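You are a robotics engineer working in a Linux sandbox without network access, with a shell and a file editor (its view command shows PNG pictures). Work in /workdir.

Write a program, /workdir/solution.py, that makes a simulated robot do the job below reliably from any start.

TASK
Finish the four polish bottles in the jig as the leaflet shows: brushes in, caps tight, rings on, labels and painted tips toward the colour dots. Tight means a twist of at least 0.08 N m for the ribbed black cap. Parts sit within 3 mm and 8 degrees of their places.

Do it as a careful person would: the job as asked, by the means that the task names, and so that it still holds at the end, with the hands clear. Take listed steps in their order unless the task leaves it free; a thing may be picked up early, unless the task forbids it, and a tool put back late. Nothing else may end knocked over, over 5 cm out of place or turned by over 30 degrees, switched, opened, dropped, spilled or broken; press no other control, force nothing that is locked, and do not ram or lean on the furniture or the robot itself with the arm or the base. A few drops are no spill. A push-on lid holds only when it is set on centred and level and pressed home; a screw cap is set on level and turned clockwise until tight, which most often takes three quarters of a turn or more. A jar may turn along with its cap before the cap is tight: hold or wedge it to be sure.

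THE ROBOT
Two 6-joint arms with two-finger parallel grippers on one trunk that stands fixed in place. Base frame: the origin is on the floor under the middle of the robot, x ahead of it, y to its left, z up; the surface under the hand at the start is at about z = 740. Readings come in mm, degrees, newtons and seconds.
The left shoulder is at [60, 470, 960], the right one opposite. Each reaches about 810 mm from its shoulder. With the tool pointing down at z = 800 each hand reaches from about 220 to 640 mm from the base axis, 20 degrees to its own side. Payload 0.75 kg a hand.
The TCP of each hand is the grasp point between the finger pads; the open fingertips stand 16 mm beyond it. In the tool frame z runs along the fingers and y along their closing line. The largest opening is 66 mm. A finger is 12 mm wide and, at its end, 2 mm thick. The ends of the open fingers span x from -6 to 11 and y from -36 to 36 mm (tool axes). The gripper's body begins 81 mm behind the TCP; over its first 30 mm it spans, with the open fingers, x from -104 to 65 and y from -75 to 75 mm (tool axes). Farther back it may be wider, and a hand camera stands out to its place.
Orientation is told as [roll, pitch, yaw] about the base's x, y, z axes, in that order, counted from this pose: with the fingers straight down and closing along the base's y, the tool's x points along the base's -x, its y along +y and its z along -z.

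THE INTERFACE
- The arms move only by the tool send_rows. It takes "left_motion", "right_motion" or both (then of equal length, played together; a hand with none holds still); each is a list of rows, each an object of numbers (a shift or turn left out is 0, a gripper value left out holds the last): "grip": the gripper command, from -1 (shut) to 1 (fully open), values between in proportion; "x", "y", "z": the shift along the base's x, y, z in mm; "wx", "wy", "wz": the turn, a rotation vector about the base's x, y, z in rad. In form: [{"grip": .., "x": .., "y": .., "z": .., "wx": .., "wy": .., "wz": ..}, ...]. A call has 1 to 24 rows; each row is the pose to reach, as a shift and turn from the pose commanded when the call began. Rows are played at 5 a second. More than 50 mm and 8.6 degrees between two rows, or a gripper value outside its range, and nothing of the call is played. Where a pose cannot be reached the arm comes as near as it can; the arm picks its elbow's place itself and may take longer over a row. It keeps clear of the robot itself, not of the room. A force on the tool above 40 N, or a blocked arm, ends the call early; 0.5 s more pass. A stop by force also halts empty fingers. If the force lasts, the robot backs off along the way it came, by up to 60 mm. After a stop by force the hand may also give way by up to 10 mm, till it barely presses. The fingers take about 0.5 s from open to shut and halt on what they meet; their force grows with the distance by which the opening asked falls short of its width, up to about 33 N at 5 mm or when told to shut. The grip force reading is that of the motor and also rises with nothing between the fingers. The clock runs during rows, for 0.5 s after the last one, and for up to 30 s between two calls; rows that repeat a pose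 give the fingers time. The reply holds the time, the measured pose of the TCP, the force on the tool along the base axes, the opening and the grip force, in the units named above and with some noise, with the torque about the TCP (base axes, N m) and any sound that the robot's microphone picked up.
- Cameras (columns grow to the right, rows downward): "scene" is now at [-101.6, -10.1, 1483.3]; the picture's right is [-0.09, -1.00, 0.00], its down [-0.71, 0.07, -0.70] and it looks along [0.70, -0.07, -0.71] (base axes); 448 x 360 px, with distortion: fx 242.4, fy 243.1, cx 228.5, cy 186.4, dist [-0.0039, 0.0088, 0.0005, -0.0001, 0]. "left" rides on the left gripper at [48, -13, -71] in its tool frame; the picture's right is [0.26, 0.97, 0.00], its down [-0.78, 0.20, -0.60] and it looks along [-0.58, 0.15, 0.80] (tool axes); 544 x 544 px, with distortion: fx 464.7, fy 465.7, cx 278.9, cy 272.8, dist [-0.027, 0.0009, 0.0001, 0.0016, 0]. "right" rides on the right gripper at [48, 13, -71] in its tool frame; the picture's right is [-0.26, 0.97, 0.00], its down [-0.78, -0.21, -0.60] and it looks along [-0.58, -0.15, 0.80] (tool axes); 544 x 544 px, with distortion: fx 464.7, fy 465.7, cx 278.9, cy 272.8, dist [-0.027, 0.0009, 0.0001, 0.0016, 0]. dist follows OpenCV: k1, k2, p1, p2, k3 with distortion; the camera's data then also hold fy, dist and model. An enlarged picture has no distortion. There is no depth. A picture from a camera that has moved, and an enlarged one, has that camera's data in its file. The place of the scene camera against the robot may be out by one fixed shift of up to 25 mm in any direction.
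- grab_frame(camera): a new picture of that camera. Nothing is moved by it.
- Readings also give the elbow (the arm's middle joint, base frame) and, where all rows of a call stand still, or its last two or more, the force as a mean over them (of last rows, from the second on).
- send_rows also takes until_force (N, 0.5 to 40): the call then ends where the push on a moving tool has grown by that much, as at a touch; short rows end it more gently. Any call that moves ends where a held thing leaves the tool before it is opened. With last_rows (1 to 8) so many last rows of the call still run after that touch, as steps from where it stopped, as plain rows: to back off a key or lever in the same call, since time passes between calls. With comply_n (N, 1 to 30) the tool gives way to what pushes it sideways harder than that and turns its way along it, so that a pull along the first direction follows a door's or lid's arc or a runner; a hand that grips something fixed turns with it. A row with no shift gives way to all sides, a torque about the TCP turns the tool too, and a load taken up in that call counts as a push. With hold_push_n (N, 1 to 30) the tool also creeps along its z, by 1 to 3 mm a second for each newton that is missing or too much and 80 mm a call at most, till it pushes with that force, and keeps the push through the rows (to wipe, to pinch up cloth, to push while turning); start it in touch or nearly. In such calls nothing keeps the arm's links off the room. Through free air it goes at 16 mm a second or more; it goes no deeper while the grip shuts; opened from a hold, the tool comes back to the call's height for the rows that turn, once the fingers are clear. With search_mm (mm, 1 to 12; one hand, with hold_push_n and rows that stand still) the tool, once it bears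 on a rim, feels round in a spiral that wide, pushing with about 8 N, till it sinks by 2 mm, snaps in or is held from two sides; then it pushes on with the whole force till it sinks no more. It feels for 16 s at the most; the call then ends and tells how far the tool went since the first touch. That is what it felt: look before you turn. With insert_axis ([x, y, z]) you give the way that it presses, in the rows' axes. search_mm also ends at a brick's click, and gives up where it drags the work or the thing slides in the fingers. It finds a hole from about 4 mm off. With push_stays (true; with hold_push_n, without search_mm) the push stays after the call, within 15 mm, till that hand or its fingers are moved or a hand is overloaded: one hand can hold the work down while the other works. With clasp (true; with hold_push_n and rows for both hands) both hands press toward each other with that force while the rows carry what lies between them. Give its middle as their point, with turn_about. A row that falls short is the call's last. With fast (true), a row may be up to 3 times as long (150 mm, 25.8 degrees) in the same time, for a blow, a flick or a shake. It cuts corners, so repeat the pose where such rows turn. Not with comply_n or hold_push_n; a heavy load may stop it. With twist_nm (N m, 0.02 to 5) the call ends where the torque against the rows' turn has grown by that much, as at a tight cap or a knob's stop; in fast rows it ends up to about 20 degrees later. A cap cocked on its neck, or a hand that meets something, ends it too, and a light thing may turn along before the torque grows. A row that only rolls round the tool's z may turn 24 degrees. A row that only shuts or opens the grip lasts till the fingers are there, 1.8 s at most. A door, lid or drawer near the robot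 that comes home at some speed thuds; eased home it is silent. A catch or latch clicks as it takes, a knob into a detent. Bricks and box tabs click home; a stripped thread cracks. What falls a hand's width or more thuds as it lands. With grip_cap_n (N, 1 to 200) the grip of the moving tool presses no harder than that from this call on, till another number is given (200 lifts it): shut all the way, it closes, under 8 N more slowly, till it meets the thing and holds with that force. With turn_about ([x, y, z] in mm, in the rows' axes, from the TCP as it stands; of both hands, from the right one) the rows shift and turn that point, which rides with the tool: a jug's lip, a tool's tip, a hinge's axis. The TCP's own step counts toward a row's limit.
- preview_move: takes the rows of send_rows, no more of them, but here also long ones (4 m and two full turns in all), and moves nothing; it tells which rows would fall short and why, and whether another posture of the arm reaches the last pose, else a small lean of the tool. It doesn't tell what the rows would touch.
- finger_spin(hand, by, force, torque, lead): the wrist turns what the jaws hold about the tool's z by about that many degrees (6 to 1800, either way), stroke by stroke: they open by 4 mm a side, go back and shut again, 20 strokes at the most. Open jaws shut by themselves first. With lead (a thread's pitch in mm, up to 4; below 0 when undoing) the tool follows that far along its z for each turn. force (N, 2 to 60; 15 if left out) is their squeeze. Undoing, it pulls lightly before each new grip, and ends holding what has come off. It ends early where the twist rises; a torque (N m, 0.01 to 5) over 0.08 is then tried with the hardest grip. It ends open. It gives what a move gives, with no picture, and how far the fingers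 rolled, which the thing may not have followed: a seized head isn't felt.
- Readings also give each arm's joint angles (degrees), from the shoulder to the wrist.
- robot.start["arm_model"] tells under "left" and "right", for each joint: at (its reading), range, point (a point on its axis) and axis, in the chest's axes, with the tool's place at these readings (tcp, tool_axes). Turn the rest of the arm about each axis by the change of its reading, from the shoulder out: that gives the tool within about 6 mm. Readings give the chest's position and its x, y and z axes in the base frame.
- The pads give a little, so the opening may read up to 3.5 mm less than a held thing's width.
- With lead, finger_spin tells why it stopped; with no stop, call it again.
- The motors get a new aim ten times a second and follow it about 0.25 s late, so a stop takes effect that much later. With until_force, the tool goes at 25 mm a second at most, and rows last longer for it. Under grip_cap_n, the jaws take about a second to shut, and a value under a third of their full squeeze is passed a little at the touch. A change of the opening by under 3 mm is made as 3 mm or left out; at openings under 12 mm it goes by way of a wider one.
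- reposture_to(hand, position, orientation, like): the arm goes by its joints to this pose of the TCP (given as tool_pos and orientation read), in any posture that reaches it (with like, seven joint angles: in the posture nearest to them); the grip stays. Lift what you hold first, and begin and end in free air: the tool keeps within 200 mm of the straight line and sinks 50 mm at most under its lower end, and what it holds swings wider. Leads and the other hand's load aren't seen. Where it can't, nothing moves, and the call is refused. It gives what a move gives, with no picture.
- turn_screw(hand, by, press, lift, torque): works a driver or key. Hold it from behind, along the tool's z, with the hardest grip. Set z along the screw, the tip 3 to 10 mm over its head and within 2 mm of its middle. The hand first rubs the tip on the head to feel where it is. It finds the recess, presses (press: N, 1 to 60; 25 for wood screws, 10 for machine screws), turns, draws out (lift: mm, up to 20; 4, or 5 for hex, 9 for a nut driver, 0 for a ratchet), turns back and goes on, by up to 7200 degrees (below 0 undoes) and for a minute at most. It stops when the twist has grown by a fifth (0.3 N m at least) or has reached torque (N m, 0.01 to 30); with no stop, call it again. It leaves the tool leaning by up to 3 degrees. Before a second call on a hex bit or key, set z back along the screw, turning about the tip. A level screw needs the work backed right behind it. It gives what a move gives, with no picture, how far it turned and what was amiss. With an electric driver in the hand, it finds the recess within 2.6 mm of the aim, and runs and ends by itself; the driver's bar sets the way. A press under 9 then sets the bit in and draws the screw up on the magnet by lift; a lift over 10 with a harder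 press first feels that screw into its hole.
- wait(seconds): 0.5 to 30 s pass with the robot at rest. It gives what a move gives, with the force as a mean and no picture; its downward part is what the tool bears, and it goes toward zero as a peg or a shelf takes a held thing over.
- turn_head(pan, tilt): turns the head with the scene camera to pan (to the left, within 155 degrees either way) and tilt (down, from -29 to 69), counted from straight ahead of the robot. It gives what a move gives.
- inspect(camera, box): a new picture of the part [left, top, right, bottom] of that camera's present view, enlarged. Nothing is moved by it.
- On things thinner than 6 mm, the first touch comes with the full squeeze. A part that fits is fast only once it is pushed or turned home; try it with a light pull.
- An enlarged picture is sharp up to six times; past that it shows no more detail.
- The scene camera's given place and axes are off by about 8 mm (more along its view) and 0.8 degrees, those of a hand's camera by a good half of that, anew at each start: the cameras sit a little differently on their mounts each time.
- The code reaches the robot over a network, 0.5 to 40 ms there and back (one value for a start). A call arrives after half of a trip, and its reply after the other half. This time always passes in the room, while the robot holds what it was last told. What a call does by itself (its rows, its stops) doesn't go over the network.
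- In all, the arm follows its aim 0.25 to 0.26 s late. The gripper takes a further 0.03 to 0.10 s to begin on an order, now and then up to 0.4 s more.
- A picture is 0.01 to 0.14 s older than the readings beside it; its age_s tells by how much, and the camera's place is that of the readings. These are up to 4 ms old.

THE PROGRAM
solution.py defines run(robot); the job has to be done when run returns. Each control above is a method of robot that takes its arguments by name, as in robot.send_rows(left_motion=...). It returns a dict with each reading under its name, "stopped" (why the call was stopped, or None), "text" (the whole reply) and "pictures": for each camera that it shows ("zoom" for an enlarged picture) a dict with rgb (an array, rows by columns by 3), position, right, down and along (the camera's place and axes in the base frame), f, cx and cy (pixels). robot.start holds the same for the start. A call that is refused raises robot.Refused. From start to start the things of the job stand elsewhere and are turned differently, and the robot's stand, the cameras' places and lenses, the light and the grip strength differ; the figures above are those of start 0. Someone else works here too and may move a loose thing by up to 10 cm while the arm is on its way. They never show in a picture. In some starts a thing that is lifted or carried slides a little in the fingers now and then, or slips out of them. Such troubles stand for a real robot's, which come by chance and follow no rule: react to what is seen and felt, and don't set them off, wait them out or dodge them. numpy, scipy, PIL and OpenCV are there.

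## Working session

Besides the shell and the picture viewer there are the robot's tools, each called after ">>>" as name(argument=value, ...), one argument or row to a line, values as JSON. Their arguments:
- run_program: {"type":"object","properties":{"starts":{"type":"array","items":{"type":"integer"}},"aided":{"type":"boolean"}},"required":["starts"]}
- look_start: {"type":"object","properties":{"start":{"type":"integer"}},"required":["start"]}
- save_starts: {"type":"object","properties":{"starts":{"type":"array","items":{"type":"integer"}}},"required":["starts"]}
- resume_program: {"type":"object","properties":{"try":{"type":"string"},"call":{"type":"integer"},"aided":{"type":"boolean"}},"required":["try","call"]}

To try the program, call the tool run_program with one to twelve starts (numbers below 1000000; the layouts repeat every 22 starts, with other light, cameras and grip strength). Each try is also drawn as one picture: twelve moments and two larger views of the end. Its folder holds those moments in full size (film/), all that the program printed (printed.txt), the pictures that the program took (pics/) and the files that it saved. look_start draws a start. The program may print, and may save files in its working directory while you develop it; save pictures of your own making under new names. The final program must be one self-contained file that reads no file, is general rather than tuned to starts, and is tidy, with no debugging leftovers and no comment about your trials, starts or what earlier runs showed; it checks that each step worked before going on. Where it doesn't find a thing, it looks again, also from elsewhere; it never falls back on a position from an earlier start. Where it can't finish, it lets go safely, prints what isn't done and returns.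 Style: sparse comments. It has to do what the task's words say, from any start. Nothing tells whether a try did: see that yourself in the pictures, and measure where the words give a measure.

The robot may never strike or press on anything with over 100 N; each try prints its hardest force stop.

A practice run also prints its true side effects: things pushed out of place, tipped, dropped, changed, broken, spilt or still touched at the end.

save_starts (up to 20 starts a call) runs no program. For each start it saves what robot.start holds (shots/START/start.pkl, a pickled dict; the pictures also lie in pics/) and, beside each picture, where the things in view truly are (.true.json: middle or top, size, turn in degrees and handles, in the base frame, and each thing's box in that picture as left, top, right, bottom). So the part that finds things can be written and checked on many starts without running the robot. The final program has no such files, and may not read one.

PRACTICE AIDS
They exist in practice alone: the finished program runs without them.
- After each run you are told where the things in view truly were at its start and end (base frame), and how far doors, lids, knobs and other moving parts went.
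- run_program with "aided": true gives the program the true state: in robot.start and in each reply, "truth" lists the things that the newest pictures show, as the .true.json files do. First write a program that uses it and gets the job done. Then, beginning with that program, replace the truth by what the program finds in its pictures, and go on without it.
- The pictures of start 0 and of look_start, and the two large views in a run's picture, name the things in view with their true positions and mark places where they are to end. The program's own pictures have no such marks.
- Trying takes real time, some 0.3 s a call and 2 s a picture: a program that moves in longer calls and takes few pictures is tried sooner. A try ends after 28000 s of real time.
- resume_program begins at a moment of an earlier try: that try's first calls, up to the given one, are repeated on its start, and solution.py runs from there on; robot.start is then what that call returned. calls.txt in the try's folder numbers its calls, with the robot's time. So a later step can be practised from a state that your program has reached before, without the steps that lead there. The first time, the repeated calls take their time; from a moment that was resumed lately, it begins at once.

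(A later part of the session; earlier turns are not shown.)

```bash
cd /workdir && for s in 3 8; do echo "=== $s"; sed -n '/BEFORE/,$p' runs/057_start$s/log.txt | cut -c1-220; done
```

```text
=== 3
[90 174s v30] BEFORE ([331.0, -15.0, 752.0], -83.0, 0) [(-105.0, 0), (-90.0, 0), (-95.0, 0), (-176.0, 24)] [-46.0, 149.0, -136.0, -142.0]
[92 174s v32] find_jig (323.3,-15.2,765.0) yaw -83 tilt 0.0 remote 10 [([331.0, -15.0, 752.0], -83.0, 0)]
[95 174s v35] find_boards (573.8,312.3,748.0) yaw -180 tilt 0.0 | (571.1,-244.4,748.0) yaw -0 tilt 0.0 racked 4
[95 174s v35] PUSH left 4 shift [-21.13  96.84  -5.38] cost 7.0 tilt 0 from (323.3,-15.2,765.0) yaw -83 tilt 0.0 astray 480 home [558.8   28.86 -90.11]
[98 186s v36]    hover sight left 0.91 n71 change [-0.5  0.5 -0.7  0.   0.1 -0.2] sd [0.2 0.1 0.3 0.2 0.2 0.1]
[99 187s v36]     line miss [-0.6 -0.3  0.5  0.1  0.4  0.2] F [1.2, -1.9, 2.0]
[102 193s v36]     line miss [-0.9 -0.5 -0.2 -0.3 -0.  -0. ] F [-0.7, -0.5, 2.9]
[103 194s v36]     line miss [ 1.6  2.3 -0.5  0.3  0.1  0.3] F [-5.8, 10.1, 1.9]
[104 196s v36]     line miss [24.9 11.2 -0.4  0.3 -1.   1.9] F [-11.2, 7.5, 2.9]
[105 199s v36]     line miss [38.2 18.2 -1.1  0.4 -1.6  3.5] F [-15.1, 8.4, 5.1]
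[106 202s v36]     line miss [36.2 20.8 -2.1  0.6 -1.4  3.5] F [-13.3, 5.2, 5.7]
[107 205s v36]     line miss [37.3 23.8 -3.   0.9 -1.6  3.7] F [-14.0, 4.2, 5.7]
[108 207s v36]     line miss [ 0.4 -0.1  2.  -0.2  0.  -0.1] F [6.7, -11.7, -4.1]
[109 210s v36]     line miss [ 1.6 -0.3  0.2  0.3 -0.3  0.3] F [0.7, -0.6, -5.4]
[109 210s v36]   expect (416.5,17.2,765.0) yaw -89 tilt 0.0
[112 214s v38] find_jig (380.1,-5.7,765.0) yaw -85 tilt 0.0 remote 26 [([387.0, -5.0, 752.0], -85.0, 0)]
[112 214s v38] PUSH left 4 shift [-15.75  67.58  -3.76] cost 0.5 tilt 24 from (380.1,-5.7,765.0) yaw -85 tilt 0.0 astray 364 home [558.8   28.86 -90.11]
[115 224s v39]    hover sight left 0.91 n151 change [-0.7  0.3 -0.  -0.1 -0.  -0.1] sd [0.1 0.  0.1 0.1 0.1 0.1]
[116 225s v39]     line miss [-0.7  0.2  0.6 -0.1  0.2 -0. ] F [1.1, -0.7, 2.8]
[117 227s v39] settle 1 [ 1.7  0.6 -0.1  0.  -0.5  0.1]
[118 229s v39]     line miss [-0.5 -1.3 -0.  -0.1 -0.1 -0.1] F [0.6, -0.5, 3.2]
[119 230s v39]     line miss [ 0.5  1.   0.4  0.   0.1 -0.2] F [-5.2, 10.9, 2.8]
[120 232s v39]     line miss [16.   8.   1.7 -0.1 -0.2  1.3] F [-1.3, -8.0, -3.0]
[121 234s v39]     line miss [27.6 16.5  1.5  0.4 -0.3  2.7] F [-8.0, -2.0, -4.0]
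[122 236s v39]     line miss [32.1 20.2  1.8  0.3 -0.7  3.4] F [-13.0, 8.7, 4.2]
[123 239s v39]     line miss [31.  20.8  2.   0.1 -0.3  3.3] F [-10.7, 8.0, 2.5]
[124 241s v39]     line miss [ 0.   0.   2.6 -0.1  0.4 -0.1] F [4.8, -12.5, -4.8]
[125 244s v39]     line miss [ 0.6 -0.6 -0.1 -0.3 -0.2  0.5] F [-0.3, -0.4, -5.6]
[125 244s v39]   expect (445.5,15.4,765.0) yaw -89 tilt 0.0
[128 248s v41] find_jig (416.1,-1.4,765.0) yaw -85 tilt 0.0 remote 50 [([423.0, -1.0, 752.0], -85.0, 0)]
[128 248s v41] PUSH left 4 shift [-15.75  67.58  -3.76] cost 0.0 tilt 36 from (416.1,-1.4,765.0) yaw -85 tilt 0.0 astray 292 home [558.8   28.86 -90.11]
[131 257s v42]    hover sight left 0.93 n71 change [-0.5 -0.6 -0.6  0.1 -0.   0.2] sd [0.2 0.1 0.3 0.2 0.2 0.1]
[132 259s v42]     line miss [-0.2  0.5 -0.3  0.   0.3 -0.2] F [1.3, -0.6, 3.2]
[135 264s v42]     line miss [-1.8  1.  -0.7 -0.1 -0.   0. ] F [-2.8, 7.6, 3.0]
[136 266s v42]     line miss [ 0.7  1.3 -1.1  0.2  0.4  0.4] F [-3.6, 8.9, 3.2]
[137 267s v42]     line miss [16.8  6.8  3.5 -0.4 -0.4  1.4] F [-4.0, -2.7, -3.4]
[138 269s v42]     line miss [28.3 16.2  4.7  0.1 -0.5  2.7] F [-7.2, 0.1, -3.8]
[139 272s v42]     line miss [32.  19.8  4.3  0.1 -0.9  3.3] F [-9.5, -1.2, -4.1]
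[140 275s v42]     line miss [31.  21.5  3.4  0.2 -0.6  3.3] F [-13.8, 8.7, 4.2]
[141 276s v42]     line miss [ 1.5 -1.1  2.5 -0.1 -0.   0. ] F [5.0, -10.8, -5.9]
[142 279s v42]     line miss [ 0.4  0.3  0.9 -0.2  0.1  0.2] F [0.8, 0.3, -5.0]
[142 279s v42]   expect (481.5,20.0,765.0) yaw -89 tilt 0.0
[145 283s v44] find_jig (453.1,2.6,765.0) yaw -84 tilt 0.0 remote 97 [([460.0, 3.0, 752.0], -84.0, 0)]
[145 283s v44] PUSH left 4 shift [-15.75  67.58  -3.76] cost 0.0 tilt 36 from (453.1,2.6,765.0) yaw -84 tilt 0.0 astray 219 home [558.8   28.86 -90.11]
[148 292s v45]    hover sight left 0.92 n70 change [-0.6 -0.2 -0.6  0.1 -0.   0.2] sd [0.2 0.1 0.3 0.2 0.2 0.1]
[149 294s v45]     line miss [-0.4 -0.1 -1.1  0.1  0.2 -0.1] F [1.4, -1.1, 3.7]
[151 298s v45]     line miss [-1.1 -0.4 -1.7 -0.2 -0.   0.2] F [-4.5, 10.0, 3.6]
[152 299s v45]     line miss [0.9 0.8 0.5 0.1 0.2 0.1] F [-6.0, 11.1, 3.5]
[153 300s v45]     line miss [16.1  8.   3.9 -0.3 -0.3  1.2] F [-3.1, -4.1, -4.2]
[154 302s v45]     line miss [27.3 18.7  3.   0.1 -0.5  2.8] F [-9.7, 1.8, -2.3]
[155 305s v45]     line miss [26.8 19.1  3.7  0.2 -0.6  2.9] F [-13.1, 8.0, 3.6]
[156 308s v45]     line miss [26.9 20.5  4.6  0.5 -0.7  2.8] F [-13.3, 6.5, 4.2]
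[157 309s v45]     line miss [ 1.4 -0.4  3.5 -0.1  0.2  0. ] F [7.3, -12.2, -5.5]
[158 312s v45]     line miss [-0.5  1.7 -2.   0.1 -0.   0.1] F [2.3, -5.8, -5.0]
[158 312s v45]   expect (518.0,25.8,765.0) yaw -87 tilt 0.0
[161 316s v47] find_jig (491.8,8.2,765.0) yaw -85 tilt 0.0 remote 147 [([499.0, 9.0, 752.0], -85.0, 0)]
[161 316s v47] PUSH left 4 shift [-10.64  43.33  -2.42] cost 0.0 tilt 36 from (491.8,8.2,765.0) yaw -85 tilt 0.0 astray 141 home [558.8   28.86 -90.11]
[164 326s v48]    hover sight left 0.87 n69 change [-0.6  0.2 -0.4  0.1  0.   0.2] sd [0.2 0.1 0.3 0.2 0.2 0.2]
[165 327s v48]     line miss [-0.6  0.2 -0.7 -0.1 -0.3 -0. ] F [0.6, -1.7, 3.5]
[167 331s v48]     line miss [-1.4 -1.2 -0.5 -0.2  0.1 -0.2] F [-4.1, 6.9, 4.1]
[168 332s v48]     line miss [ 1.9  0.2  0.8 -0.  -0.2  0.2] F [-6.7, 11.8, 4.3]
[169 334s v48]     line miss [10.5  6.7  1.9 -0.3 -0.4  1. ] F [-9.9, 11.1, 3.7]
[170 335s v48]     line miss [20.1 14.7  1.2 -0.2 -0.8  2.1] F [-7.0, 1.0, -2.2]
[171 337s v48]     line miss [27.7 20.3  4.5 -0.  -1.   3. ] F [-12.5, 9.4, 3.7]
[172 340s v48]     line miss [29.9 23.   4.3  0.2 -0.9  3.1] F [-13.8, 11.0, 4.4]
[173 341s v48]     line miss [ 1.9 -0.3  4.9 -0.3 -0.2  0.1] F [6.8, -13.4, -5.9]
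[174 344s v48]     line miss [ 0.4  0.8 -2.  -0.3 -0.3  0.1] F [1.5, -3.3, -4.9]
[174 344s v48]   expect (533.3,23.4,765.0) yaw -87 tilt 0.0
[177 348s v50] find_jig (504.9,9.7,765.0) yaw -84 tilt 0.0 remote 165 [([512.0, 10.0, 752.0], -84.0, 0)]
[177 348s v50] PUSH right 4 shift [ 0. 45.  0.] cost 0.0 tilt 36 from (504.9,9.7,765.0) yaw -84 tilt 0.0 astray 116 home [558.8   28.86 -90.11]
[180 358s v51]    hover sight right 0.92 n86 change [-0.7 -0.2  0.3 -0.  -0.1  0.1] sd [0.2 0.1 0.3 0.2 0.2 0.1]
[181 360s v51]     line miss [ 1.2 -0.7  0.2  0.1  0.1 -0.2] F [-0.4, 1.0, 3.5]
[184 365s v51]     line miss [ 0.9 -1.7 -1.6  0.  -0.1 -0.1] F [-5.4, -9.4, 3.1]
[185 367s v51]     line miss [-0.1  1.7  1.2 -0.1 -0.2  0.2] F [-8.9, -11.3, 3.3]
[186 368s v51]     line miss [11.6 -4.1  5.5  0.2 -0.9 -0.6] F [-12.5, -13.8, 3.2]
[187 369s v51]     line miss [ 21.  -11.4   5.9   0.3  -1.1  -1.6] F [-12.9, -12.1, 4.2]
[188 371s v51]     line miss [ 24.9 -15.6   5.1   0.3  -1.   -2.2] F [-13.7, -10.1, 4.2]
[189 373s v51]     line miss [ 27.2 -18.4   5.2   0.1  -1.1  -2.4] F [-15.8, -12.0, 4.0]
[190 375s v51]     line miss [-0.   2.3  4.6  0.4  0.  -0.1] F [8.6, 12.5, -6.7]
[191 378s v51]     line miss [ 0.5 -0.5 -0.6  0.  -0.4  0.4] F [1.3, 1.3, -5.0]
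[191 378s v51]   expect (549.0,14.5,765.0) yaw -84 tilt 0.0
[194 382s v53] find_jig (525.0,11.8,765.0) yaw -88 tilt 0.0 remote 198 [([532.0, 12.0, 752.0], -87.0, 0)]
[194 382s v53] PUSH left 4 shift [-10.64  43.33  -2.42] cost 0.0 tilt 36 from (525.0,11.8,765.0) yaw -88 tilt 0.0 astray 76 home [558.8   28.86 -90.11]
[197 392s v54]    hover sight left 0.88 n70 change [-0.4  0.2 -0.2  0.1 -0.   0.2] sd [0.2 0.1 0.3 0.2 0.2 0.1]
[198 393s v54]     line miss [-0.5  0.7 -0.5  0.1  0.2  0.1] F [0.0, -1.8, 3.4]
[199 395s v54] settle 1 [ 0.9 -0.9  1.4 -0.1 -0.4 -0.3]
[200 397s v54]     line miss [-1.4  0.3 -1.4  0.2  0.1 -0.1] F [-6.7, 10.5, 3.3]
[201 398s v54]     line miss [ 0.2  0.1  0.9 -0.   0.2  0.1] F [-8.4, 12.2, 3.3]
[202 400s v54]     line miss [10.9  8.5  2.7 -0.3 -0.3  1.1] F [-11.7, 12.2, 3.8]
[203 401s v54]     line miss [21.2 15.5  4.6 -0.1 -0.8  2. ] F [-14.2, 13.0, 4.1]
[204 403s v54]     line miss [25.9 21.7  4.7  0.2 -0.7  3. ] F [-11.7, 5.6, 2.4]
[205 406s v54]     line miss [28.5 23.6  5.3  0.  -0.9  2.8] F [-14.4, 10.5, 4.0]
[206 407s v54]     line miss [ 1.  -0.8  3.5 -0.6 -0.1 -0.1] F [8.1, -14.2, -5.6]
[207 410s v54]     line miss [0.2 0.8 0.2 0.  0.1 0.4] F [3.4, -4.6, -4.7]
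[207 410s v54]   expect (567.4,25.0,765.0) yaw -90 tilt 0.0
[210 414s v56] find_jig (540.6,12.6,765.0) yaw -86 tilt 0.0 remote 219 [([548.0, 13.0, 752.0], -86.0, 0)]
[210 414s v56] PUSH left 4 shift [-6.13 24.02 -1.34] cost 0.0 tilt 36 from (540.6,12.6,765.0) yaw -86 tilt 0.0 astray 50 home [558.8   28.86 -90.11]
[213 424s v57]    hover sight left 0.87 n71 change [-0.   0.5 -0.2  0.1  0.   0.3] sd [0.2 0.1 0.3 0.2 0.2 0.2]
[214 426s v57]     line miss [-0.4 -0.2  0.1  0.   0.4  0.1] F [0.7, -1.7, 2.7]
[216 430s v57]     line miss [-0.2 -0.3  0.6 -0.3 -0.3 -0.2] F [-7.1, 10.9, 4.1]
[217 431s v57]     line miss [ 0.1  0.9  0.2  0.2 -0.1  0.2] F [-9.9, 13.3, 3.3]
[218 432s v57]     line miss [ 5.6  6.8  1.1  0.5 -0.2  0.7] F [-8.2, 9.3, 2.8]
[219 434s v57]     line miss [11.4 10.3  2.  -0.  -0.1  1.4] F [-12.4, 12.9, 4.8]
[220 435s v57]     line miss [17.  14.3  3.2  0.2 -0.4  1.6] F [-12.6, 10.6, 3.5]
[221 437s v57]     line miss [22.6 19.8  4.4  0.3 -0.8  2.5] F [-14.0, 10.8, 3.1]
[222 438s v57]     line miss [ 0.6 -0.7  3.8 -0.   0.  -0. ] F [7.8, -11.8, -5.2]
[223 441s v57]     line miss [ 0.5 -0.4  0.4 -0.4 -0.3  0.1] F [1.4, 0.8, -4.6]
[223 441s v57]   expect (564.0,21.2,765.0) yaw -88 tilt 0.0
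[226 446s v59] find_jig (540.8,12.6,765.0) yaw -86 tilt 0.0 remote 219 [([548.0, 13.0, 752.0], -86.0, 0)]
[226 446s v59] PUSH left 4 shift [-6.13 24.02 -1.34] cost 0.0 tilt 36 from (540.8,12.6,765.0) yaw -86 tilt 0.0 astray 50 home [558.8   28.86 -90.11]
[229 455s v60]    hover sight left 0.88 n71 change [-0.   0.7 -0.2  0.1  0.   0.2] sd [0.2 0.1 0.3 0.2 0.2 0.2]
[230 457s v60]     line miss [ 0.3 -0.1  0.2 -0.   0.2 -0.1] F [1.1, -2.3, 3.6]
[232 461s v60]     line miss [-1.  -0.5 -0.8 -0.  -0.1 -0.2] F [-6.1, 9.4, 4.2]
[233 462s v60]     line miss [ 0.4 -1.   0.3 -0.1  0.1  0. ] F [-8.7, 13.6, 3.3]
[234 463s v60]     line miss [ 5.8  4.4  2.6 -0.3 -0.3  0.7] F [-11.1, 12.7, 3.5]
[235 464s v60]     line miss [11.2 10.4  1.7  0.1 -0.2  1.1] F [-1.4, -7.3, -4.1]
[236 466s v60]     line miss [17.3 13.8  3.7 -0.1 -0.4  1.9] F [-12.4, 9.3, 3.8]
[237 468s v60]     line miss [22.8 17.9  5.3  0.1 -0.8  2.2] F [-16.1, 13.9, 3.0]
[238 469s v60]     line miss [ 0.9 -0.4  4.3 -0.4  0.2  0.2] F [9.0, -14.6, -5.2]
[239 472s v60]     line miss [ 1.6  0.3  0.7 -0.3 -0.6  0.1] F [0.3, -0.7, -5.3]
[239 472s v60]   expect (564.3,21.3,765.0) yaw -88 tilt 0.0
[242 476s v62] find_jig (540.8,12.6,765.0) yaw -86 tilt 0.0 remote 219 [([548.0, 13.0, 752.0], -86.0, 0)]
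[242 476s v62] PUSH left 4 shift [-6.13 24.02 -1.34] cost 0.0 tilt 36 from (540.8,12.6,765.0) yaw -86 tilt 0.0 astray 50 home [558.8   28.86 -90.11]
[245 486s v63]    hover sight left 0.87 n71 change [-0.1  0.7  0.   0.1  0.   0.2] sd [0.2 0.1 0.3 0.2 0.2 0.2]
[246 487s v63]     line miss [-0.3 -0.2  0.3 -0.2  0.1  0. ] F [1.0, -1.5, 3.1]
[248 491s v63]     line miss [-0.8 -0.4  1.2 -0.3 -0.1 -0. ] F [-7.7, 11.9, 3.5]
[249 492s v63]     line miss [ 1.  -0.2 -0.4  0.   0.2 -0.2] F [-7.8, 12.8, 3.4]
[250 494s v63]     line miss [ 5.6  4.9 -0.6  0.4  0.1  0.4] F [-6.8, 8.1, 2.9]
[251 495s v63]     line miss [11.4 10.   1.3  0.3 -0.1  1. ] F [-12.0, 13.2, 4.2]
[252 496s v63]     line miss [17.1 12.7  3.7  0.2 -0.5  1.3] F [-13.5, 13.8, 4.5]
[253 498s v63]     line miss [22.6 17.8  3.8  0.1 -0.8  2.3] F [-15.8, 13.8, 2.7]
[254 500s v63]     line miss [ 1.2 -0.8  3.8  0.  -0.1 -0.1] F [9.3, -14.2, -6.0]
[255 502s v63]     line miss [ 0.7  0.4  1.  -0.4 -0.4  0.3] F [0.8, -0.5, -4.5]
[255 502s v63]   expect (564.2,21.3,765.0) yaw -88 tilt 0.0
[258 507s v65] find_jig (540.8,12.6,765.0) yaw -86 tilt 0.0 remote 219 [([548.0, 13.0, 752.0], -86.0, 0)]
[258 507s v65] PUSH left 4 shift [-6.13 24.02 -1.34] cost 0.0 tilt 36 from (540.8,12.6,765.0) yaw -86 tilt 0.0 astray 50 home [558.8   28.86 -90.11]
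[261 517s v66]    hover sight left 0.88 n70 change [ 0.2  0.4 -0.1  0.1  0.   0.2] sd [0.2 0.1 0.3 0.2 0.2 0.1]
[262 518s v66]     line miss [ 0.3 -0.4 -0.6 -0.   0.2  0.1] F [1.6, -1.6, 3.9]
[264 522s v66]     line miss [-1.2  1.  -2.2  0.2  0.4  0.1] F [-6.4, 9.4, 3.8]
[265 523s v66]     line miss [ 0.6 -1.5  1.  -0.3 -0.4  0.1] F [-9.6, 12.6, 3.1]
[266 524s v66]     line miss [ 6.2  3.9  1.9 -0.2 -0.6  0.6] F [-6.7, 5.2, 3.5]
[267 525s v66]     line miss [11.4  7.8  3.5 -0.2 -0.5  1.2] F [-8.7, 7.0, 4.0]
[268 527s v66]     line miss [17.4 12.9  3.9 -0.1 -0.9  1.9] F [-14.1, 14.3, 3.8]
[269 529s v66]     line miss [22.7 17.3  4.4 -0.2 -0.9  2.4] F [-13.7, 9.0, 4.3]
[270 530s v66]     line miss [ 0.9 -1.3  4.6 -0.4 -0.2 -0.3] F [9.8, -15.2, -6.1]
[271 533s v66]     line miss [ 1.3  0.1  0.7 -0.1 -0.5  0.5] F [0.8, -2.1, -5.8]
[271 533s v66]   expect (564.5,21.1,765.0) yaw -87 tilt 0.0
[274 538s v68] find_jig (541.3,12.6,765.0) yaw -86 tilt 0.0 remote 220 [([549.0, 13.0, 752.0], -86.0, 0)]
[274 538s v68] PUSH left 2 shift [-2.92 14.59 -7.38] cost 0.0 tilt 36 from (541.3,12.6,765.0) yaw -86 tilt 0.0 astray 49 home [558.8   28.86 -90.11]
[277 547s v69]    hover sight left 0.86 n69 change [-0.1  0.5  0.1  0.1  0.   0.2] sd [0.3 0.1 0.4 0.2 0.2 0.1]
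[278 548s v69]     line miss [-0.3  0.1 -0.8 -0.1  0.2 -0.1] F [0.9, -1.6, 2.9]
[280 552s v69]     line miss [-0.8 -0.2 -0.5 -0.3 -0.2 -0.2] F [-7.0, 7.2, 3.2]
[281 553s v69]     line miss [ 0.8 -0.3  0.7  0.2 -0.2 -0.2] F [-7.4, 7.6, 3.7]
[282 554s v69]     line miss [ 5.7  4.   2.6 -0.1 -0.4  0.4] F [4.2, -9.5, -5.7]
[283 556s v69]     line miss [11.8  7.9  5.2 -0.2 -0.7  1. ] F [-0.1, -8.3, -5.9]
[284 557s v69]     line miss [14.7 10.5  5.9 -0.4 -0.7  1.2] F [-0.1, -6.9, -5.7]
[285 559s v69]     line miss [14.1 11.3  5.3 -0.2 -0.7  1.3] F [-5.9, -1.0, -3.8]
[286 560s v69]     line miss [ 0.7  0.1  2.5  0.2 -0.1 -0.2] F [6.3, -8.4, -6.8]
[287 563s v69]     line miss [ 0.6 -0.9  0.5 -0.7 -0.4  0.1] F [0.4, 0.0, -4.8]
[287 563s v69]   expect (555.7,17.2,765.0) yaw -94 tilt 0.0
[291 570s v71] find_jig (547.8,12.9,765.0) yaw -89 tilt 0.0 remote 231 [([555.0, 14.0, 752.0], -89.0, 0)]
[292 570s v72] AFTER ([555.0, 14.0, 752.0], -89.0, 0) [(-105.0, 0), (-90.0, 0), (-95.0, 0), (-176.0, 24)] [-46.0, 149.0, -136.0, -142.0] astray 39
[292 570s v72] == return_jig [] real 284
[292 570s v72] == park [] real 284
[292 570s v72] == park [] real 284
[292 570s v72] END real 284 cpu 63
=== 8
[118 208s v36] BEFORE ([350.0, 9.0, 752.0], -70.0, 0) [(-88.0, 0), (86.0, 0), (-88.0, 0), (-78.0, 0)] [-88.0, -88.0, 27.0, 153.0]
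[120 208s v38] find_jig (349.1,10.9,765.0) yaw -70 tilt 0.0 remote 4 [([350.0, 9.0, 752.0], -70.0, 0)]
[125 208s v43] find_boards (573.6,311.6,748.0) yaw -178 tilt 0.0 | (585.3,-247.0,748.0) yaw -0 tilt 0.0 racked 4
[125 208s v43] PUSH right 6 shift [-32.36  60.03  26.66] cost 0.5 tilt 24 from (349.1,10.9,765.0) yaw -70 tilt 0.0 astray 488 home [551.07  95.77  -5.94]
[128 221s v44]    hover sight right 0.89 n178 change [ 0.2  0.4 -0.3  0.2 -0.   0. ] sd [0.1 0.1 0.1 0.1 0.1 0.1]
[129 222s v44]     line miss [ 0.4 -0.5 -0.3 -0.1  0.  -0.3] F [0.7, 1.2, 3.5]
[130 224s v44] settle 1 [-1.2  0.8  0.7 -0.2 -0.1  0.5]
[131 226s v44]     line miss [ 1.6 -1.3 -0.7  0.1 -0.2 -0.5] F [-2.9, -5.9, 2.8]
[132 228s v44]     line miss [-0.4  1.1  0.6  0.2 -0.2  0. ] F [-4.3, -7.7, 2.8]
[133 229s v44]     line miss [11.  -0.9  3.7  0.8 -0.4 -0.8] F [-13.3, -11.8, 7.1]
[134 231s v44]     line miss [ 7.7 -0.4  2.9  0.3 -0.1 -0.2] F [-9.5, -9.7, 3.6]
[135 233s v44]     line miss [ 5.2  2.3  2.9  0.7 -0.4 -0.3] F [-8.7, -11.4, 4.5]
[136 235s v44]     line miss [ 3.   4.6  2.6  0.9 -0.5  0.4] F [-12.3, -14.2, 5.9]
[137 237s v44]     line miss [-1.1  1.2  1.5  0.2  0.2  0.3] F [6.8, 8.8, -5.1]
[138 239s v44]     line miss [ 1.3 -0.5 -0.3 -0.2 -0.1 -0.5] F [-0.5, -0.7, -4.9]
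[138 239s v44]   expect (394.8,62.3,765.0) yaw -44 tilt 0.0
[141 243s v46] find_jig (404.8,51.1,765.0) yaw -48 tilt 0.0 remote 73 [([406.0, 50.0, 752.0], -48.0, 0)]
[141 243s v46] PUSH right 6 shift [-32.36  60.03  26.66] cost 0.5 tilt 24 from (404.8,51.1,765.0) yaw -48 tilt 0.0 astray 336 home [551.07  95.77  -5.94]
[144 252s v47]    hover sight right 0.91 n114 change [-0.   0.   0.2  0.   0.  -0. ] sd [0.2 0.1 0.2 0.1 0.1 0.1]
[145 253s v47]     line miss [ 0.3  0.2 -0.1 -0.2 -0.1 -0.2] F [2.1, 1.7, 2.7]
[147 257s v47]     line miss [ 1.  -0.2 -0.4  0.2 -0.   0.3] F [-4.9, -6.9, 2.3]
[148 258s v47]     line miss [-0.1  0.1  0.9 -0.1 -0.1 -0.3] F [-7.2, -8.2, 2.4]
[149 260s v47]     line miss [ 1.3  5.2  3.6  0.6 -0.6 -0.2] F [-12.1, -13.6, 4.2]
[150 262s v47]     line miss [-1.5  6.7  3.4  0.9 -0.5  0.1] F [-12.1, -15.7, 6.1]
[151 264s v47]     line miss [-4.   9.   2.9  0.5 -0.6  0.5] F [-13.6, -16.9, 3.5]
[152 266s v47]     line miss [-6.   9.5  2.5  0.8 -0.3  0.6] F [-12.5, -16.7, 4.8]
[153 267s v47]     line miss [ 1.2  0.5  4.4  0.2 -0.4 -0.4] F [12.7, 15.7, -5.0]
[154 270s v47]     line miss [-1.2  1.1  0.9  0.2  0.1  0.2] F [0.1, 1.2, -4.2]
[154 270s v47]   expect (427.5,115.5,765.0) yaw -21 tilt 0.0
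[157 275s v49] find_jig (442.6,104.5,765.0) yaw -23 tilt 0.0 remote 152 [([443.0, 103.0, 752.0], -23.0, 0)]
[157 275s v49] PUSH right 4 shift [10.64 43.33  2.42] cost 0.0 tilt 36 from (442.6,104.5,765.0) yaw -23 tilt 0.0 astray 225 home [551.07  95.77  -5.94]
[160 284s v50]    hover sight right 0.93 n153 change [-0.4  0.2  0.3 -0.1  0.1 -0.1] sd [0.  0.1 0.1 0.1 0.1 0. ]
[161 286s v50]     line miss [-1.   0.6  0.4 -0.   0.1 -0.2] F [2.6, 1.5, 2.3]
[163 290s v50]     line miss [ 0.6 -0.1  0.3  0.1 -0.1  0.2] F [-5.6, -8.1, 4.2]
[164 291s v50]     line miss [ 0.5  0.1 -0.1  0.2  0.3 -0.2] F [-7.8, -10.1, 3.5]
[165 292s v50]     line miss [-0.6  7.5  7.6  1.2 -0.4 -0.1] F [-12.5, -17.0, 3.9]
[166 294s v50]     line miss [-0.7  7.   7.2  1.2 -0.5  0.1] F [-9.7, -14.8, 4.9]
[167 295s v50]     line miss [-0.5  8.1  8.3  1.5 -0.6 -0.1] F [-11.5, -17.4, 4.2]
[168 297s v50]     line miss [-1.3  7.3  6.7  1.3 -0.5  0. ] F [-13.3, -21.5, 4.6]
[169 298s v50]     line miss [ 1.6 -0.8  3.   0.2 -0.  -0.3] F [9.8, 14.3, -6.3]
[170 301s v50]     line miss [-0.8  0.8  1.3  0.2 -0.2  0.1] F [2.1, 2.0, -4.8]
[170 301s v50]   expect (468.8,140.4,765.0) yaw -20 tilt 0.0
[173 306s v52] find_jig (456.6,138.0,765.0) yaw -19 tilt 0.0 remote 181 [([457.0, 137.0, 752.0], -19.0, 0)]
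[173 306s v52] PUSH left 10 shift [70.  0.  0.] cost 0.0 tilt 12 from (456.6,138.0,765.0) yaw -19 tilt 0.0 astray 211 home [551.07  95.77  -5.94]
[176 315s v53]    hover sight left 0.96 n64 change [ 0.3  0.2 -0.2 -0.  -0.  -0.1] sd [0.2 0.3 0.5 0.2 0.2 0.1]
[177 316s v53]     line miss [ 0.5  0.7 -0.7  0.1 -0.1 -0.1] F [0.1, -1.8, 4.1]
[179 320s v53]     line miss [-0.1 -0.8 -0.  -0.1 -0.  -0. ] F [0.5, -1.3, 3.0]
[180 322s v53]     line miss [ 1.2 -0.8  0.5 -0.  -0.2  0.2] F [-5.6, 4.9, 2.0]
[181 323s v53]     line miss [12.  -1.4  2.9 -1.  -1.2  0.8] F [-15.6, 9.7, 8.9]
[182 325s v53]     line miss [10.5 -0.3  3.1 -0.8 -1.1  0.9] F [-12.8, 8.9, 4.5]
[183 327s v53]     line miss [10.7 -0.   3.  -0.9 -1.3  0.8] F [-13.0, 8.1, 3.9]
[184 328s v53]     line miss [10.5  0.6  3.2 -0.9 -1.   1.1] F [-13.0, 10.0, 5.9]
[185 330s v53]     line miss [-1.   1.1 -1.3  0.4 -0.   0.3] F [5.9, -6.0, -4.9]
[186 333s v53]     line miss [ 1.3 -0.8  0.1 -0.3  0.  -0.1] F [0.4, 0.2, -4.5]
[186 333s v53]   expect (523.0,115.3,765.0) yaw -19 tilt 0.0
[189 336s v55] find_jig (514.7,116.5,765.0) yaw -18 tilt 0.0 remote 265 [([515.0, 115.0, 752.0], -18.0, 0)]
[189 336s v55] PUSH left 10 shift [33.38 -6.37  8.38] cost 0.0 tilt 12 from (514.7,116.5,765.0) yaw -18 tilt 0.0 astray 93 home [551.07  95.77  -5.94]
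[192 344s v56]    hover sight left 0.96 n54 change [-0.2  0.6 -0.2 -0.  -0.  -0.1] sd [0.2 0.3 0.5 0.2 0.2 0.2]
[193 346s v56]     line miss [ 0.6  0.1 -0.3  0.  -0.1  0. ] F [2.2, -1.6, 2.5]
[194 347s v56] settle 1 [ 0.3  1.3 -0.2  0.2 -0.   0. ]
[195 350s v56]     line miss [-1.  -1.2 -0.4 -0.1  0.1 -0.2] F [0.4, -1.8, 3.6]
[196 351s v56]     line miss [ 1.8 -0.1  0.6 -0.2 -0.4  0.1] F [-5.9, 5.3, 2.0]
[197 353s v56]     line miss [ 7.7 -6.6  3.5 -1.5 -1.4  0.3] F [-14.1, 14.3, 8.7]
[198 354s v56]     line miss [ 9.9 -6.   2.9 -1.6 -1.4  0.4] F [-12.3, 13.8, 10.1]
[199 356s v56]     line miss [10.9 -3.2  3.4 -1.4 -1.2  0.5] F [-14.3, 14.0, 8.2]
[200 357s v56]     line miss [ 9.9 -2.   3.4 -1.1 -1.2  0.9] F [-14.6, 12.8, 6.1]
[201 359s v56]     line miss [ 0.1 -0.   0.4 -0.2 -0.1  0.2] F [7.3, -7.0, -5.0]
[202 362s v56]     line miss [ 1.  -0.5 -0.1 -0.   0.1  0. ] F [-0.2, 0.9, -5.3]
[202 362s v56]   expect (544.1,100.2,765.0) yaw -10 tilt 0.0
[205 365s v58] find_jig (535.9,101.5,765.0) yaw -13 tilt 0.0 remote 301 [([536.0, 100.0, 752.0], -13.0, 0)]
[206 365s v59] AFTER ([536.0, 100.0, 752.0], -13.0, 0) [(-88.0, 0), (86.0, 0), (-88.0, 0), (-78.0, 0)] [-88.0, -88.0, 27.0, 153.0] astray 39
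[206 365s v59] == return_jig [] real 189
[206 365s v59] == park [] real 189
[206 365s v59] == park [] real 189
[206 365s v59] END real 189 cpu 37
```

```bash
cd /workdir && for s in 16 18; do echo "=== $s"; grep -v "line miss" runs/057_start$s/log.txt | cut -c1-220 | head -90; done
```

```text
=== 16
[4 6s v2] find_jig (560.7,-62.7,765.0) yaw -167 tilt 0.0 remote 336 [([547.0, -53.0, 752.0], -168.0, 0)]
[8 15s v3] sight_fingers left True [ 2.42  0.83 -7.24 -0.21 -0.01 -0.14]
[20 43s v7] sight_fingers right False [0. 0. 0. 0. 0. 0.]
[26 54s v9] sight_fingers right True [-0.1  -2.05 -0.17 -0.    0.47  0.26]
[36 66s v16] find_boards (581.0,315.4,748.0) yaw 0 tilt 0.0 | (589.7,-248.0,748.0) yaw 0 tilt 0.0 racked 4
[38 66s v18] survey missing []
[38 66s v18] == prepare [] real 41
[44 84s v19] settle 2 [ 1.4  1.2  1.2  0.1 -0.2 -0.1]
[57 101s v21] find_jig (388.2,-31.8,765.0) yaw -178 tilt 0.0 remote 108 [([385.0, -32.0, 752.0], -178.0, 0)]
[57 101s v21] pull right slot 3 to [292.29 -37.96]
[63 114s v22] settle 2 [-1.1 -1.4  1.5 -0.3 -0.1 -0.1]
[77 132s v24] find_jig (363.4,93.1,765.0) yaw 142 tilt 0.0 remote 82 [([360.0, 93.0, 752.0], 142.0, 0)]
[77 132s v24] pull left slot 3 to [280.35 161.42]
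[94 158s v27] find_jig (333.9,14.4,765.0) yaw 117 tilt 0.0 remote 22 [([331.0, 15.0, 752.0], 117.0, 0)]
[94 158s v27] pull right slot 0 to [386.63 -79.68]
[108 181s v30] find_jig (348.6,19.9,765.0) yaw 110 tilt 0.0 remote 0 [([345.0, 20.0, 752.0], 110.0, 0)]
[108 181s v30] pull left slot 3 to [308.74 124.62]
[122 212s v36] == bring_jig [] real 102
[124 217s v37] BEFORE ([345.0, 20.0, 752.0], 110.0, 0) [(-90.0, 0), (55.0, 28), (-90.0, 0), (-39.0, 0)] [-65.0, -130.0, -90.0, -90.0]
[126 217s v39] find_jig (350.0,19.7,765.0) yaw 110 tilt 0.0 remote 0 [([345.0, 20.0, 752.0], 110.0, 0)]
[129 217s v42] find_boards (581.0,315.4,748.0) yaw 0 tilt 0.0 | (589.7,-248.0,748.0) yaw 0 tilt 0.0 racked 4
[129 217s v42] PUSH right 5 shift [-21.13 -96.84   5.38] cost 0.5 tilt 12 from (350.0,19.7,765.0) yaw 110 tilt 0.0 astray 509 home [ 551.52  -52.63 -167.28]
[132 230s v43]    hover sight right 0.86 n81 change [ 0.  -0.1  0.5  0.  -0.1  0.1] sd [0.2 0.1 0.3 0.2 0.2 0.1]
[137 239s v43] settle 4 [-1.2 -0.7 -0.9 -0.3  0.1 -0.2]
[145 256s v43]   expect (448.1,33.6,765.0) yaw 116 tilt 0.0
[148 260s v45] find_jig (417.6,49.4,765.0) yaw 106 tilt 0.0 remote 86 [([413.0, 50.0, 752.0], 106.0, 0)]
[148 260s v45] PUSH right 3 shift [ 32.36 -60.03  26.66] cost 0.0 tilt 24 from (417.6,49.4,765.0) yaw 106 tilt 0.0 astray 445 home [ 551.52  -52.63 -167.28]
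[152 272s v46]    hover sight right 0.85 n102 change [ 0.6 -0.  -0.6 -0.  -0.   0.2] sd [0.1 0.1 0.2 0.1 0.2 0.1]
[163 293s v46]   expect (467.0,97.0,765.0) yaw 132 tilt 0.0
[167 300s v48] find_jig (477.9,82.2,765.0) yaw 130 tilt 0.0 remote 195 [([473.0, 82.0, 752.0], 130.0, 0)]
[167 300s v48] PUSH left 11 shift [-74.88   7.45  18.63] cost 0.0 tilt 12 from (477.9,82.2,765.0) yaw 130 tilt 0.0 astray 371 home [ 551.52  -52.63 -167.28]
[170 309s v49]    hover sight left 0.94 n31 change [ 1.5  0.1 -0.2 -0.   0.   0.3] sd [0.3 0.3 0.6 0.2 0.2 0.2]
[172 312s v49] settle 1 [ 2.   0.1  0.8  0.3  0.1 -0.1]
[180 329s v49]   expect (522.9,21.0,765.0) yaw 149 tilt 0.0
[183 332s v51] find_jig (514.6,17.1,765.0) yaw 142 tilt 0.0 remote 231 [([510.0, 17.0, 752.0], 142.0, 0)]
[183 332s v51] PUSH left 8 shift [-7.83 31.4  28.02] cost 0.0 tilt 24 from (514.6,17.1,765.0) yaw 142 tilt 0.0 astray 231 home [ 551.52  -52.63 -167.28]
[186 341s v52]    hover sight left 0.91 n88 change [ 0.9 -0.6 -0.4  0.1  0.1  0.1] sd [0.2 0.3 0.3 0.2 0.1 0.1]
[188 344s v52] settle 1 [-0.2  1.8  1.4  0.2  0.4  0.5]
[196 361s v52]   expect (502.5,-12.9,765.0) yaw 170 tilt 0.0
[199 364s v54] find_jig (504.1,-17.1,765.0) yaw 157 tilt 0.0 remote 238 [([499.0, -17.0, 752.0], 156.0, 0)]
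[199 364s v54] PUSH left 8 shift [-17.09  31.04  27.68] cost 0.0 tilt 24 from (504.1,-17.1,765.0) yaw 157 tilt 0.0 astray 169 home [ 551.52  -52.63 -167.28]
[202 374s v55]    hover sight left 0.91 n88 change [ 0.4 -0.3 -0.8 -0.   0.2  0.1] sd [0.1 0.3 0.3 0.2 0.1 0.1]
[213 395s v55]   expect (508.0,-52.5,765.0) yaw -176 tilt 0.0
[216 399s v57] find_jig (503.3,-62.6,765.0) yaw 174 tilt 0.0 remote 252 [([498.0, -63.0, 752.0], 174.0, 0)]
[216 399s v57] PUSH right 11 shift [-52.22   7.79  13.04] cost 0.0 tilt 24 from (503.3,-62.6,765.0) yaw 174 tilt 0.0 astray 116 home [ 551.52  -52.63 -167.28]
[219 408s v58]    hover sight right 0.93 n157 change [ 0.1  0.3 -0.8  0.  -0.1  0. ] sd [0.2 0.  0.2 0.2 0.1 0. ]
[229 427s v58]   expect (554.7,-75.3,765.0) yaw -173 tilt 0.0
[232 431s v60] find_jig (547.4,-78.6,765.0) yaw -179 tilt 0.0 remote 322 [([542.0, -79.0, 752.0], -179.0, 0)]
[232 431s v60] PUSH right 5 shift [ 10.64 -43.33  -2.42] cost 0.0 tilt 24 from (547.4,-78.6,765.0) yaw -179 tilt 0.0 astray 65 home [ 551.52  -52.63 -167.28]
[236 444s v61]    hover sight right 0.87 n94 change [-0.3  0.2 -0.3 -0.1  0.   0.2] sd [0.1 0.3 0.4 0.2 0.2 0.1]
[238 447s v61] settle 1 [-1.3  0.7 -1.   0.2  0.4 -0. ]
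[246 461s v61]   expect (535.2,-35.5,765.0) yaw 179 tilt 0.0
[250 469s v63] find_jig (551.2,-66.8,765.0) yaw -177 tilt 0.0 remote 326 [([546.0, -67.0, 752.0], -177.0, 0)]
[250 469s v63] PUSH right 3 shift [  0.98 -15.62   7.16] cost 4.6 tilt 36 from (551.2,-66.8,765.0) yaw -177 tilt 0.0 astray 42 home [ 551.52  -52.63 -167.28]
[253 478s v64]    hover sight right 0.97 n90 change [-0.   0.  -0.3  0.  -0.1 -0. ] sd [0.3 0.3 0.5 0.2 0.2 0.2]
[264 496s v64]   expect (549.4,-51.2,765.0) yaw -170 tilt 0.0
[267 501s v66] find_jig (551.4,-62.8,765.0) yaw -175 tilt 0.0 remote 326 [([546.0, -63.0, 752.0], -175.0, 0)]
[268 501s v67] AFTER ([546.0, -63.0, 752.0], -175.0, 0) [(-90.0, 0), (55.0, 28), (-90.0, 0), (-39.0, 0)] [-65.0, -130.0, -90.0, -90.0] astray 33
[268 501s v67] == return_jig [] real 253
[268 501s v67] == park [] real 253
[268 501s v67] == park [] real 253
[268 501s v67] END real 253 cpu 52
=== 18
[4 6s v2] find_jig (602.6,204.6,765.0) yaw 2 tilt 0.0 remote 442 [([593.0, 189.0, 752.0], 2.0, 0)]
[8 15s v3] sight_fingers left True [ 3.03 -1.36 -0.55  0.06  0.4  -0.63]
[20 45s v7] sight_fingers right True [ 1.47  3.86 -0.58  0.19 -0.31 -0.09]
[33 65s v15] find_boards (646.7,353.9,748.0) yaw 3 tilt 0.0 | (640.2,-198.1,748.0) yaw -0 tilt 0.0 racked 4
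[43 75s v24] survey missing []
[43 75s v24] == prepare [] real 45
[65 107s v27] find_jig (483.0,63.3,765.0) yaw 29 tilt 0.0 remote 207 [([477.0, 63.0, 752.0], 29.0, 0)]
[65 107s v27] pull left slot 0 to [391.57  15.11]
[83 135s v30] find_jig (431.0,-23.8,765.0) yaw 43 tilt 0.0 remote 100 [([425.0, -24.0, 752.0], 44.0, 0)]
[83 135s v30] pull right slot 0 to [ 356.01 -102.24]
[89 147s v31] settle 2 [-1.1 -1.4 -0.5 -0.  -0.2 -0. ]
[104 167s v33] find_jig (302.8,-8.0,765.0) yaw 87 tilt 0.0 remote 11 [([297.0, -9.0, 752.0], 87.0, 0)]
[104 167s v33] pull left slot 3 to [314.13 104.44]
[117 196s v39] == bring_jig [] real 96
[119 201s v40] BEFORE ([297.0, -9.0, 752.0], 87.0, 0) [(93.0, 22), (3.0, 0), (-87.0, 0), (-65.0, 0)] [135.0, -121.0, -21.0, 97.0]
[121 201s v42] find_jig (303.2,-8.6,765.0) yaw 87 tilt 0.0 remote 11 [([297.0, -9.0, 752.0], 87.0, 0)]
[126 201s v47] find_boards (644.5,352.5,748.0) yaw 3 tilt 0.0 | (640.2,-198.1,748.0) yaw -0 tilt 0.0 racked 4
[126 201s v47] PUSH left 7 shift [  0.25 -58.88 -29.52] cost 5.4 tilt 12 from (303.2,-8.6,765.0) yaw 87 tilt 0.0 astray 767 home [599.6  189.62   2.28]
[129 214s v48]    hover sight left 0.89 n88 change [-0.2  1.2 -0.6  0.1  0.2 -0.1] sd [0.2 0.1 0.4 0.2 0.2 0.1]
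[133 222s v48]   expect (302.6,-7.5,765.0) yaw 87 tilt 0.0
[136 226s v50] find_jig (303.1,-8.6,765.0) yaw 87 tilt 0.0 remote 11 [([297.0, -9.0, 752.0], 87.0, 0)]
[136 226s v50] PUSH left 7 shift [  0.25 -58.88 -29.52] cost 5.4 tilt 12 from (303.1,-8.6,765.0) yaw 87 tilt 0.0 astray 767 home [599.6  189.62   2.28]
[139 237s v51]    hover sight left 0.90 n92 change [-0.2  1.  -0.8  0.1  0.1 -0.1] sd [0.2 0.1 0.3 0.2 0.2 0.1]
[141 240s v51] settle 1 [ 0.4 -1.7 -0.4  0.3  0.   0.3]
[143 245s v51]   expect (302.6,-7.6,765.0) yaw 87 tilt 0.0
[146 249s v53] find_jig (303.1,-8.6,765.0) yaw 87 tilt 0.0 remote 11 [([297.0, -9.0, 752.0], 87.0, 0)]
[146 249s v53] PUSH left 7 shift [  0.25 -58.88 -29.52] cost 5.4 tilt 12 from (303.1,-8.6,765.0) yaw 87 tilt 0.0 astray 767 home [599.6  189.62   2.28]
[149 260s v54]    hover sight left 0.89 n91 change [-0.1  1.1 -0.6  0.1  0.1 -0.1] sd [0.2 0.1 0.4 0.2 0.2 0.1]
[153 267s v54]   expect (302.7,-7.5,765.0) yaw 87 tilt 0.0
[156 271s v56] find_jig (303.1,-8.6,765.0) yaw 87 tilt 0.0 remote 11 [([297.0, -9.0, 752.0], 87.0, 0)]
[156 271s v56] PUSH left 7 shift [  0.25 -58.88 -29.52] cost 5.4 tilt 12 from (303.1,-8.6,765.0) yaw 87 tilt 0.0 astray 767 home [599.6  189.62   2.28]
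[159 282s v57]    hover sight left 0.89 n91 change [-0.1  0.9 -0.9  0.1  0.1 -0.2] sd [0.2 0.1 0.3 0.2 0.2 0.1]
[163 290s v57]   expect (302.6,-7.7,765.0) yaw 87 tilt 0.0
[166 294s v59] find_jig (303.1,-8.6,765.0) yaw 87 tilt 0.0 remote 11 [([297.0, -9.0, 752.0], 87.0, 0)]
[166 294s v59] PUSH left 7 shift [  0.25 -58.88 -29.52] cost 5.4 tilt 12 from (303.1,-8.6,765.0) yaw 87 tilt 0.0 astray 767 home [599.6  189.62   2.28]
[169 304s v60]    hover sight left 0.90 n87 change [-0.1  1.  -0.5  0.   0.2 -0.1] sd [0.2 0.1 0.4 0.2 0.2 0.1]
[171 307s v60] settle 1 [-0.5  1.9 -1.4  0.2 -0.2 -0.1]
[173 312s v60]   expect (302.6,-7.6,765.0) yaw 87 tilt 0.0
[176 316s v62] find_jig (303.1,-8.6,765.0) yaw 87 tilt 0.0 remote 11 [([297.0, -9.0, 752.0], 87.0, 0)]
[176 316s v62] PUSH left 7 shift [  0.25 -58.88 -29.52] cost 5.4 tilt 12 from (303.1,-8.6,765.0) yaw 87 tilt 0.0 astray 767 home [599.6  189.62   2.28]
[179 327s v63]    hover sight left 0.90 n92 change [-0.1  1.  -0.7  0.1  0.1 -0.1] sd [0.2 0.1 0.3 0.2 0.2 0.1]
[183 335s v63]   expect (302.8,-7.6,765.0) yaw 87 tilt 0.0
[186 339s v65] find_jig (303.1,-8.6,765.0) yaw 87 tilt 0.0 remote 11 [([297.0, -9.0, 752.0], 87.0, 0)]
[186 339s v65] PUSH left 7 shift [  0.25 -58.88 -29.52] cost 5.4 tilt 12 from (303.1,-8.6,765.0) yaw 87 tilt 0.0 astray 767 home [599.6  189.62   2.28]
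[189 350s v66]    hover sight left 0.89 n92 change [-0.   0.9 -0.8  0.1  0.1 -0.1] sd [0.2 0.1 0.3 0.2 0.2 0.1]
[193 357s v66]   expect (302.8,-7.7,765.0) yaw 87 tilt 0.0
[196 362s v68] find_jig (303.1,-8.6,765.0) yaw 87 tilt 0.0 remote 11 [([297.0, -9.0, 752.0], 87.0, 0)]
[196 362s v68] PUSH left 7 shift [  0.25 -58.88 -29.52] cost 5.4 tilt 12 from (303.1,-8.6,765.0) yaw 87 tilt 0.0 astray 767 home [599.6  189.62   2.28]
[199 372s v69]    hover sight left 0.89 n87 change [ 0.   0.9 -0.7  0.   0.2 -0.1] sd [0.2 0.1 0.4 0.2 0.2 0.1]
[201 375s v69] settle 1 [-1.1 -1.  -0.9  0.3 -0.1 -0.1]
[203 380s v69]   expect (302.8,-7.7,765.0) yaw 87 tilt 0.0
[206 384s v71] find_jig (303.1,-8.6,765.0) yaw 87 tilt 0.0 remote 11 [([297.0, -9.0, 752.0], 87.0, 0)]
[206 384s v71] PUSH left 7 shift [  0.25 -58.88 -29.52] cost 5.4 tilt 12 from (303.1,-8.6,765.0) yaw 87 tilt 0.0 astray 767 home [599.6  189.62   2.28]
[209 395s v72]    hover sight left 0.89 n90 change [-0.2  0.9 -0.7  0.1  0.1 -0.1] sd [0.2 0.1 0.3 0.2 0.2 0.1]
[212 400s v72] settle 2 [ 1.4 -0.4  0.1 -0.1 -0.1  0.3]
[214 405s v72]   expect (302.6,-7.7,765.0) yaw 87 tilt 0.0
[217 409s v74] find_jig (303.1,-8.6,765.0) yaw 87 tilt 0.0 remote 11 [([297.0, -9.0, 752.0], 87.0, 0)]
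[217 409s v74] PUSH left 7 shift [  0.25 -58.88 -29.52] cost 5.4 tilt 12 from (303.1,-8.6,765.0) yaw 87 tilt 0.0 astray 767 home [599.6  189.62   2.28]
[220 419s v75]    hover sight left 0.89 n94 change [-0.2  0.9 -1.   0.1  0.1 -0.1] sd [0.2 0.1 0.3 0.2 0.2 0.1]
[224 427s v75]   expect (302.7,-7.7,765.0) yaw 87 tilt 0.0
[227 431s v77] find_jig (303.1,-8.6,765.0) yaw 87 tilt 0.0 remote 11 [([297.0, -9.0, 752.0], 87.0, 0)]
[227 431s v77] PUSH left 7 shift [  0.25 -58.88 -29.52] cost 5.4 tilt 12 from (303.1,-8.6,765.0) yaw 87 tilt 0.0 astray 767 home [599.6  189.62   2.28]
[230 442s v78]    hover sight left 0.89 n92 change [-0.1  0.8 -0.9  0.1  0.1 -0. ] sd [0.2 0.1 0.3 0.2 0.2 0.1]
[232 445s v78] settle 1 [-1.8 -0.6  0.1 -0.1 -0.1 -0.2]
[234 450s v78]   expect (302.9,-7.7,765.0) yaw 87 tilt 0.0
[237 454s v80] find_jig (303.1,-8.6,765.0) yaw 87 tilt 0.0 remote 11 [([297.0, -9.0, 752.0], 87.0, 0)]
[237 454s v80] PUSH left 7 shift [  0.25 -58.88 -29.52] cost 5.4 tilt 12 from (303.1,-8.6,765.0) yaw 87 tilt 0.0 astray 767 home [599.6  189.62   2.28]
[240 465s v81]    hover sight left 0.89 n91 change [-0.3  0.8 -0.6  0.1  0.1 -0.1] sd [0.2 0.1 0.3 0.2 0.2 0.1]
[244 473s v81]   expect (302.5,-7.8,765.0) yaw 87 tilt 0.0
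[247 477s v83] find_jig (303.1,-8.6,765.0) yaw 87 tilt 0.0 remote 11 [([297.0, -9.0, 752.0], 87.0, 0)]
[247 477s v83] TROUBLE return_jig [] the jig cannot be pushed to its place
[247 477s v83] == return_jig [] real 264
[249 477s v85] find_jig (303.1,-8.6,765.0) yaw 87 tilt 0.0 remote 11 [([297.0, -9.0, 752.0], 87.0, 0)]
[252 477s v88] find_boards (644.5,352.5,748.0) yaw 3 tilt 0.0 | (640.2,-198.1,748.0) yaw -0 tilt 0.0 racked 4
[252 477s v88] PUSH left 7 shift [  0.25 -58.88 -29.52] cost 5.4 tilt 12 from (303.1,-8.6,765.0) yaw 87 tilt 0.0 astray 767 home [599.6  189.62   2.28]
[255 488s v89]    hover sight left 0.90 n87 change [-0.1  1.1 -0.7  0.   0.2 -0.1] sd [0.2 0.1 0.4 0.2 0.2 0.1]
[257 491s v89] settle 1 [-0.8 -1.4  0.2 -0.2 -0.1 -0.3]
[259 496s v89]   expect (302.6,-7.5,765.0) yaw 87 tilt 0.0
[262 500s v91] find_jig (303.1,-8.6,765.0) yaw 87 tilt 0.0 remote 11 [([297.0, -9.0, 752.0], 87.0, 0)]
[262 500s v91] PUSH left 7 shift [  0.25 -58.88 -29.52] cost 5.4 tilt 12 from (303.1,-8.6,765.0) yaw 87 tilt 0.0 astray 767 home [599.6  189.62   2.28]
[265 510s v92]    hover sight left 0.88 n92 change [-0.3  0.9 -0.8  0.1  0.1 -0.1] sd [0.2 0.1 0.4 0.2 0.2 0.1]
[267 513s v92] settle 1 [ 0.1 -1.4  1.3 -0.2 -0.2  0. ]
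[269 518s v92]   expect (302.6,-7.6,765.0) yaw 87 tilt 0.0
[272 522s v94] find_jig (303.1,-8.6,765.0) yaw 87 tilt 0.0 remote 11 [([297.0, -9.0, 752.0], 87.0, 0)]
[272 522s v94] PUSH left 7 shift [  0.25 -58.88 -29.52] cost 5.4 tilt 12 from (303.1,-8.6,765.0) yaw 87 tilt 0.0 astray 767 home [599.6  189.62   2.28]
[275 532s v95]    hover sight left 0.90 n92 change [-0.3  1.  -1.1  0.1  0.1 -0.2] sd [0.2 0.1 0.4 0.2 0.2 0.1]
[280 542s v95]   expect (302.4,-7.7,765.0) yaw 87 tilt 0.0
[283 546s v97] find_jig (303.1,-8.6,765.0) yaw 87 tilt 0.0 remote 11 [([297.0, -9.0, 752.0], 87.0, 0)]
[283 546s v97] PUSH left 7 shift [  0.25 -58.88 -29.52] cost 5.4 tilt 12 from (303.1,-8.6,765.0) yaw 87 tilt 0.0 astray 767 home [599.6  189.62   2.28]
[286 557s v98]    hover sight left 0.89 n88 change [-0.1  1.  -0.8  0.   0.2 -0.1] sd [0.2 0.1 0.4 0.2 0.2 0.1]
```

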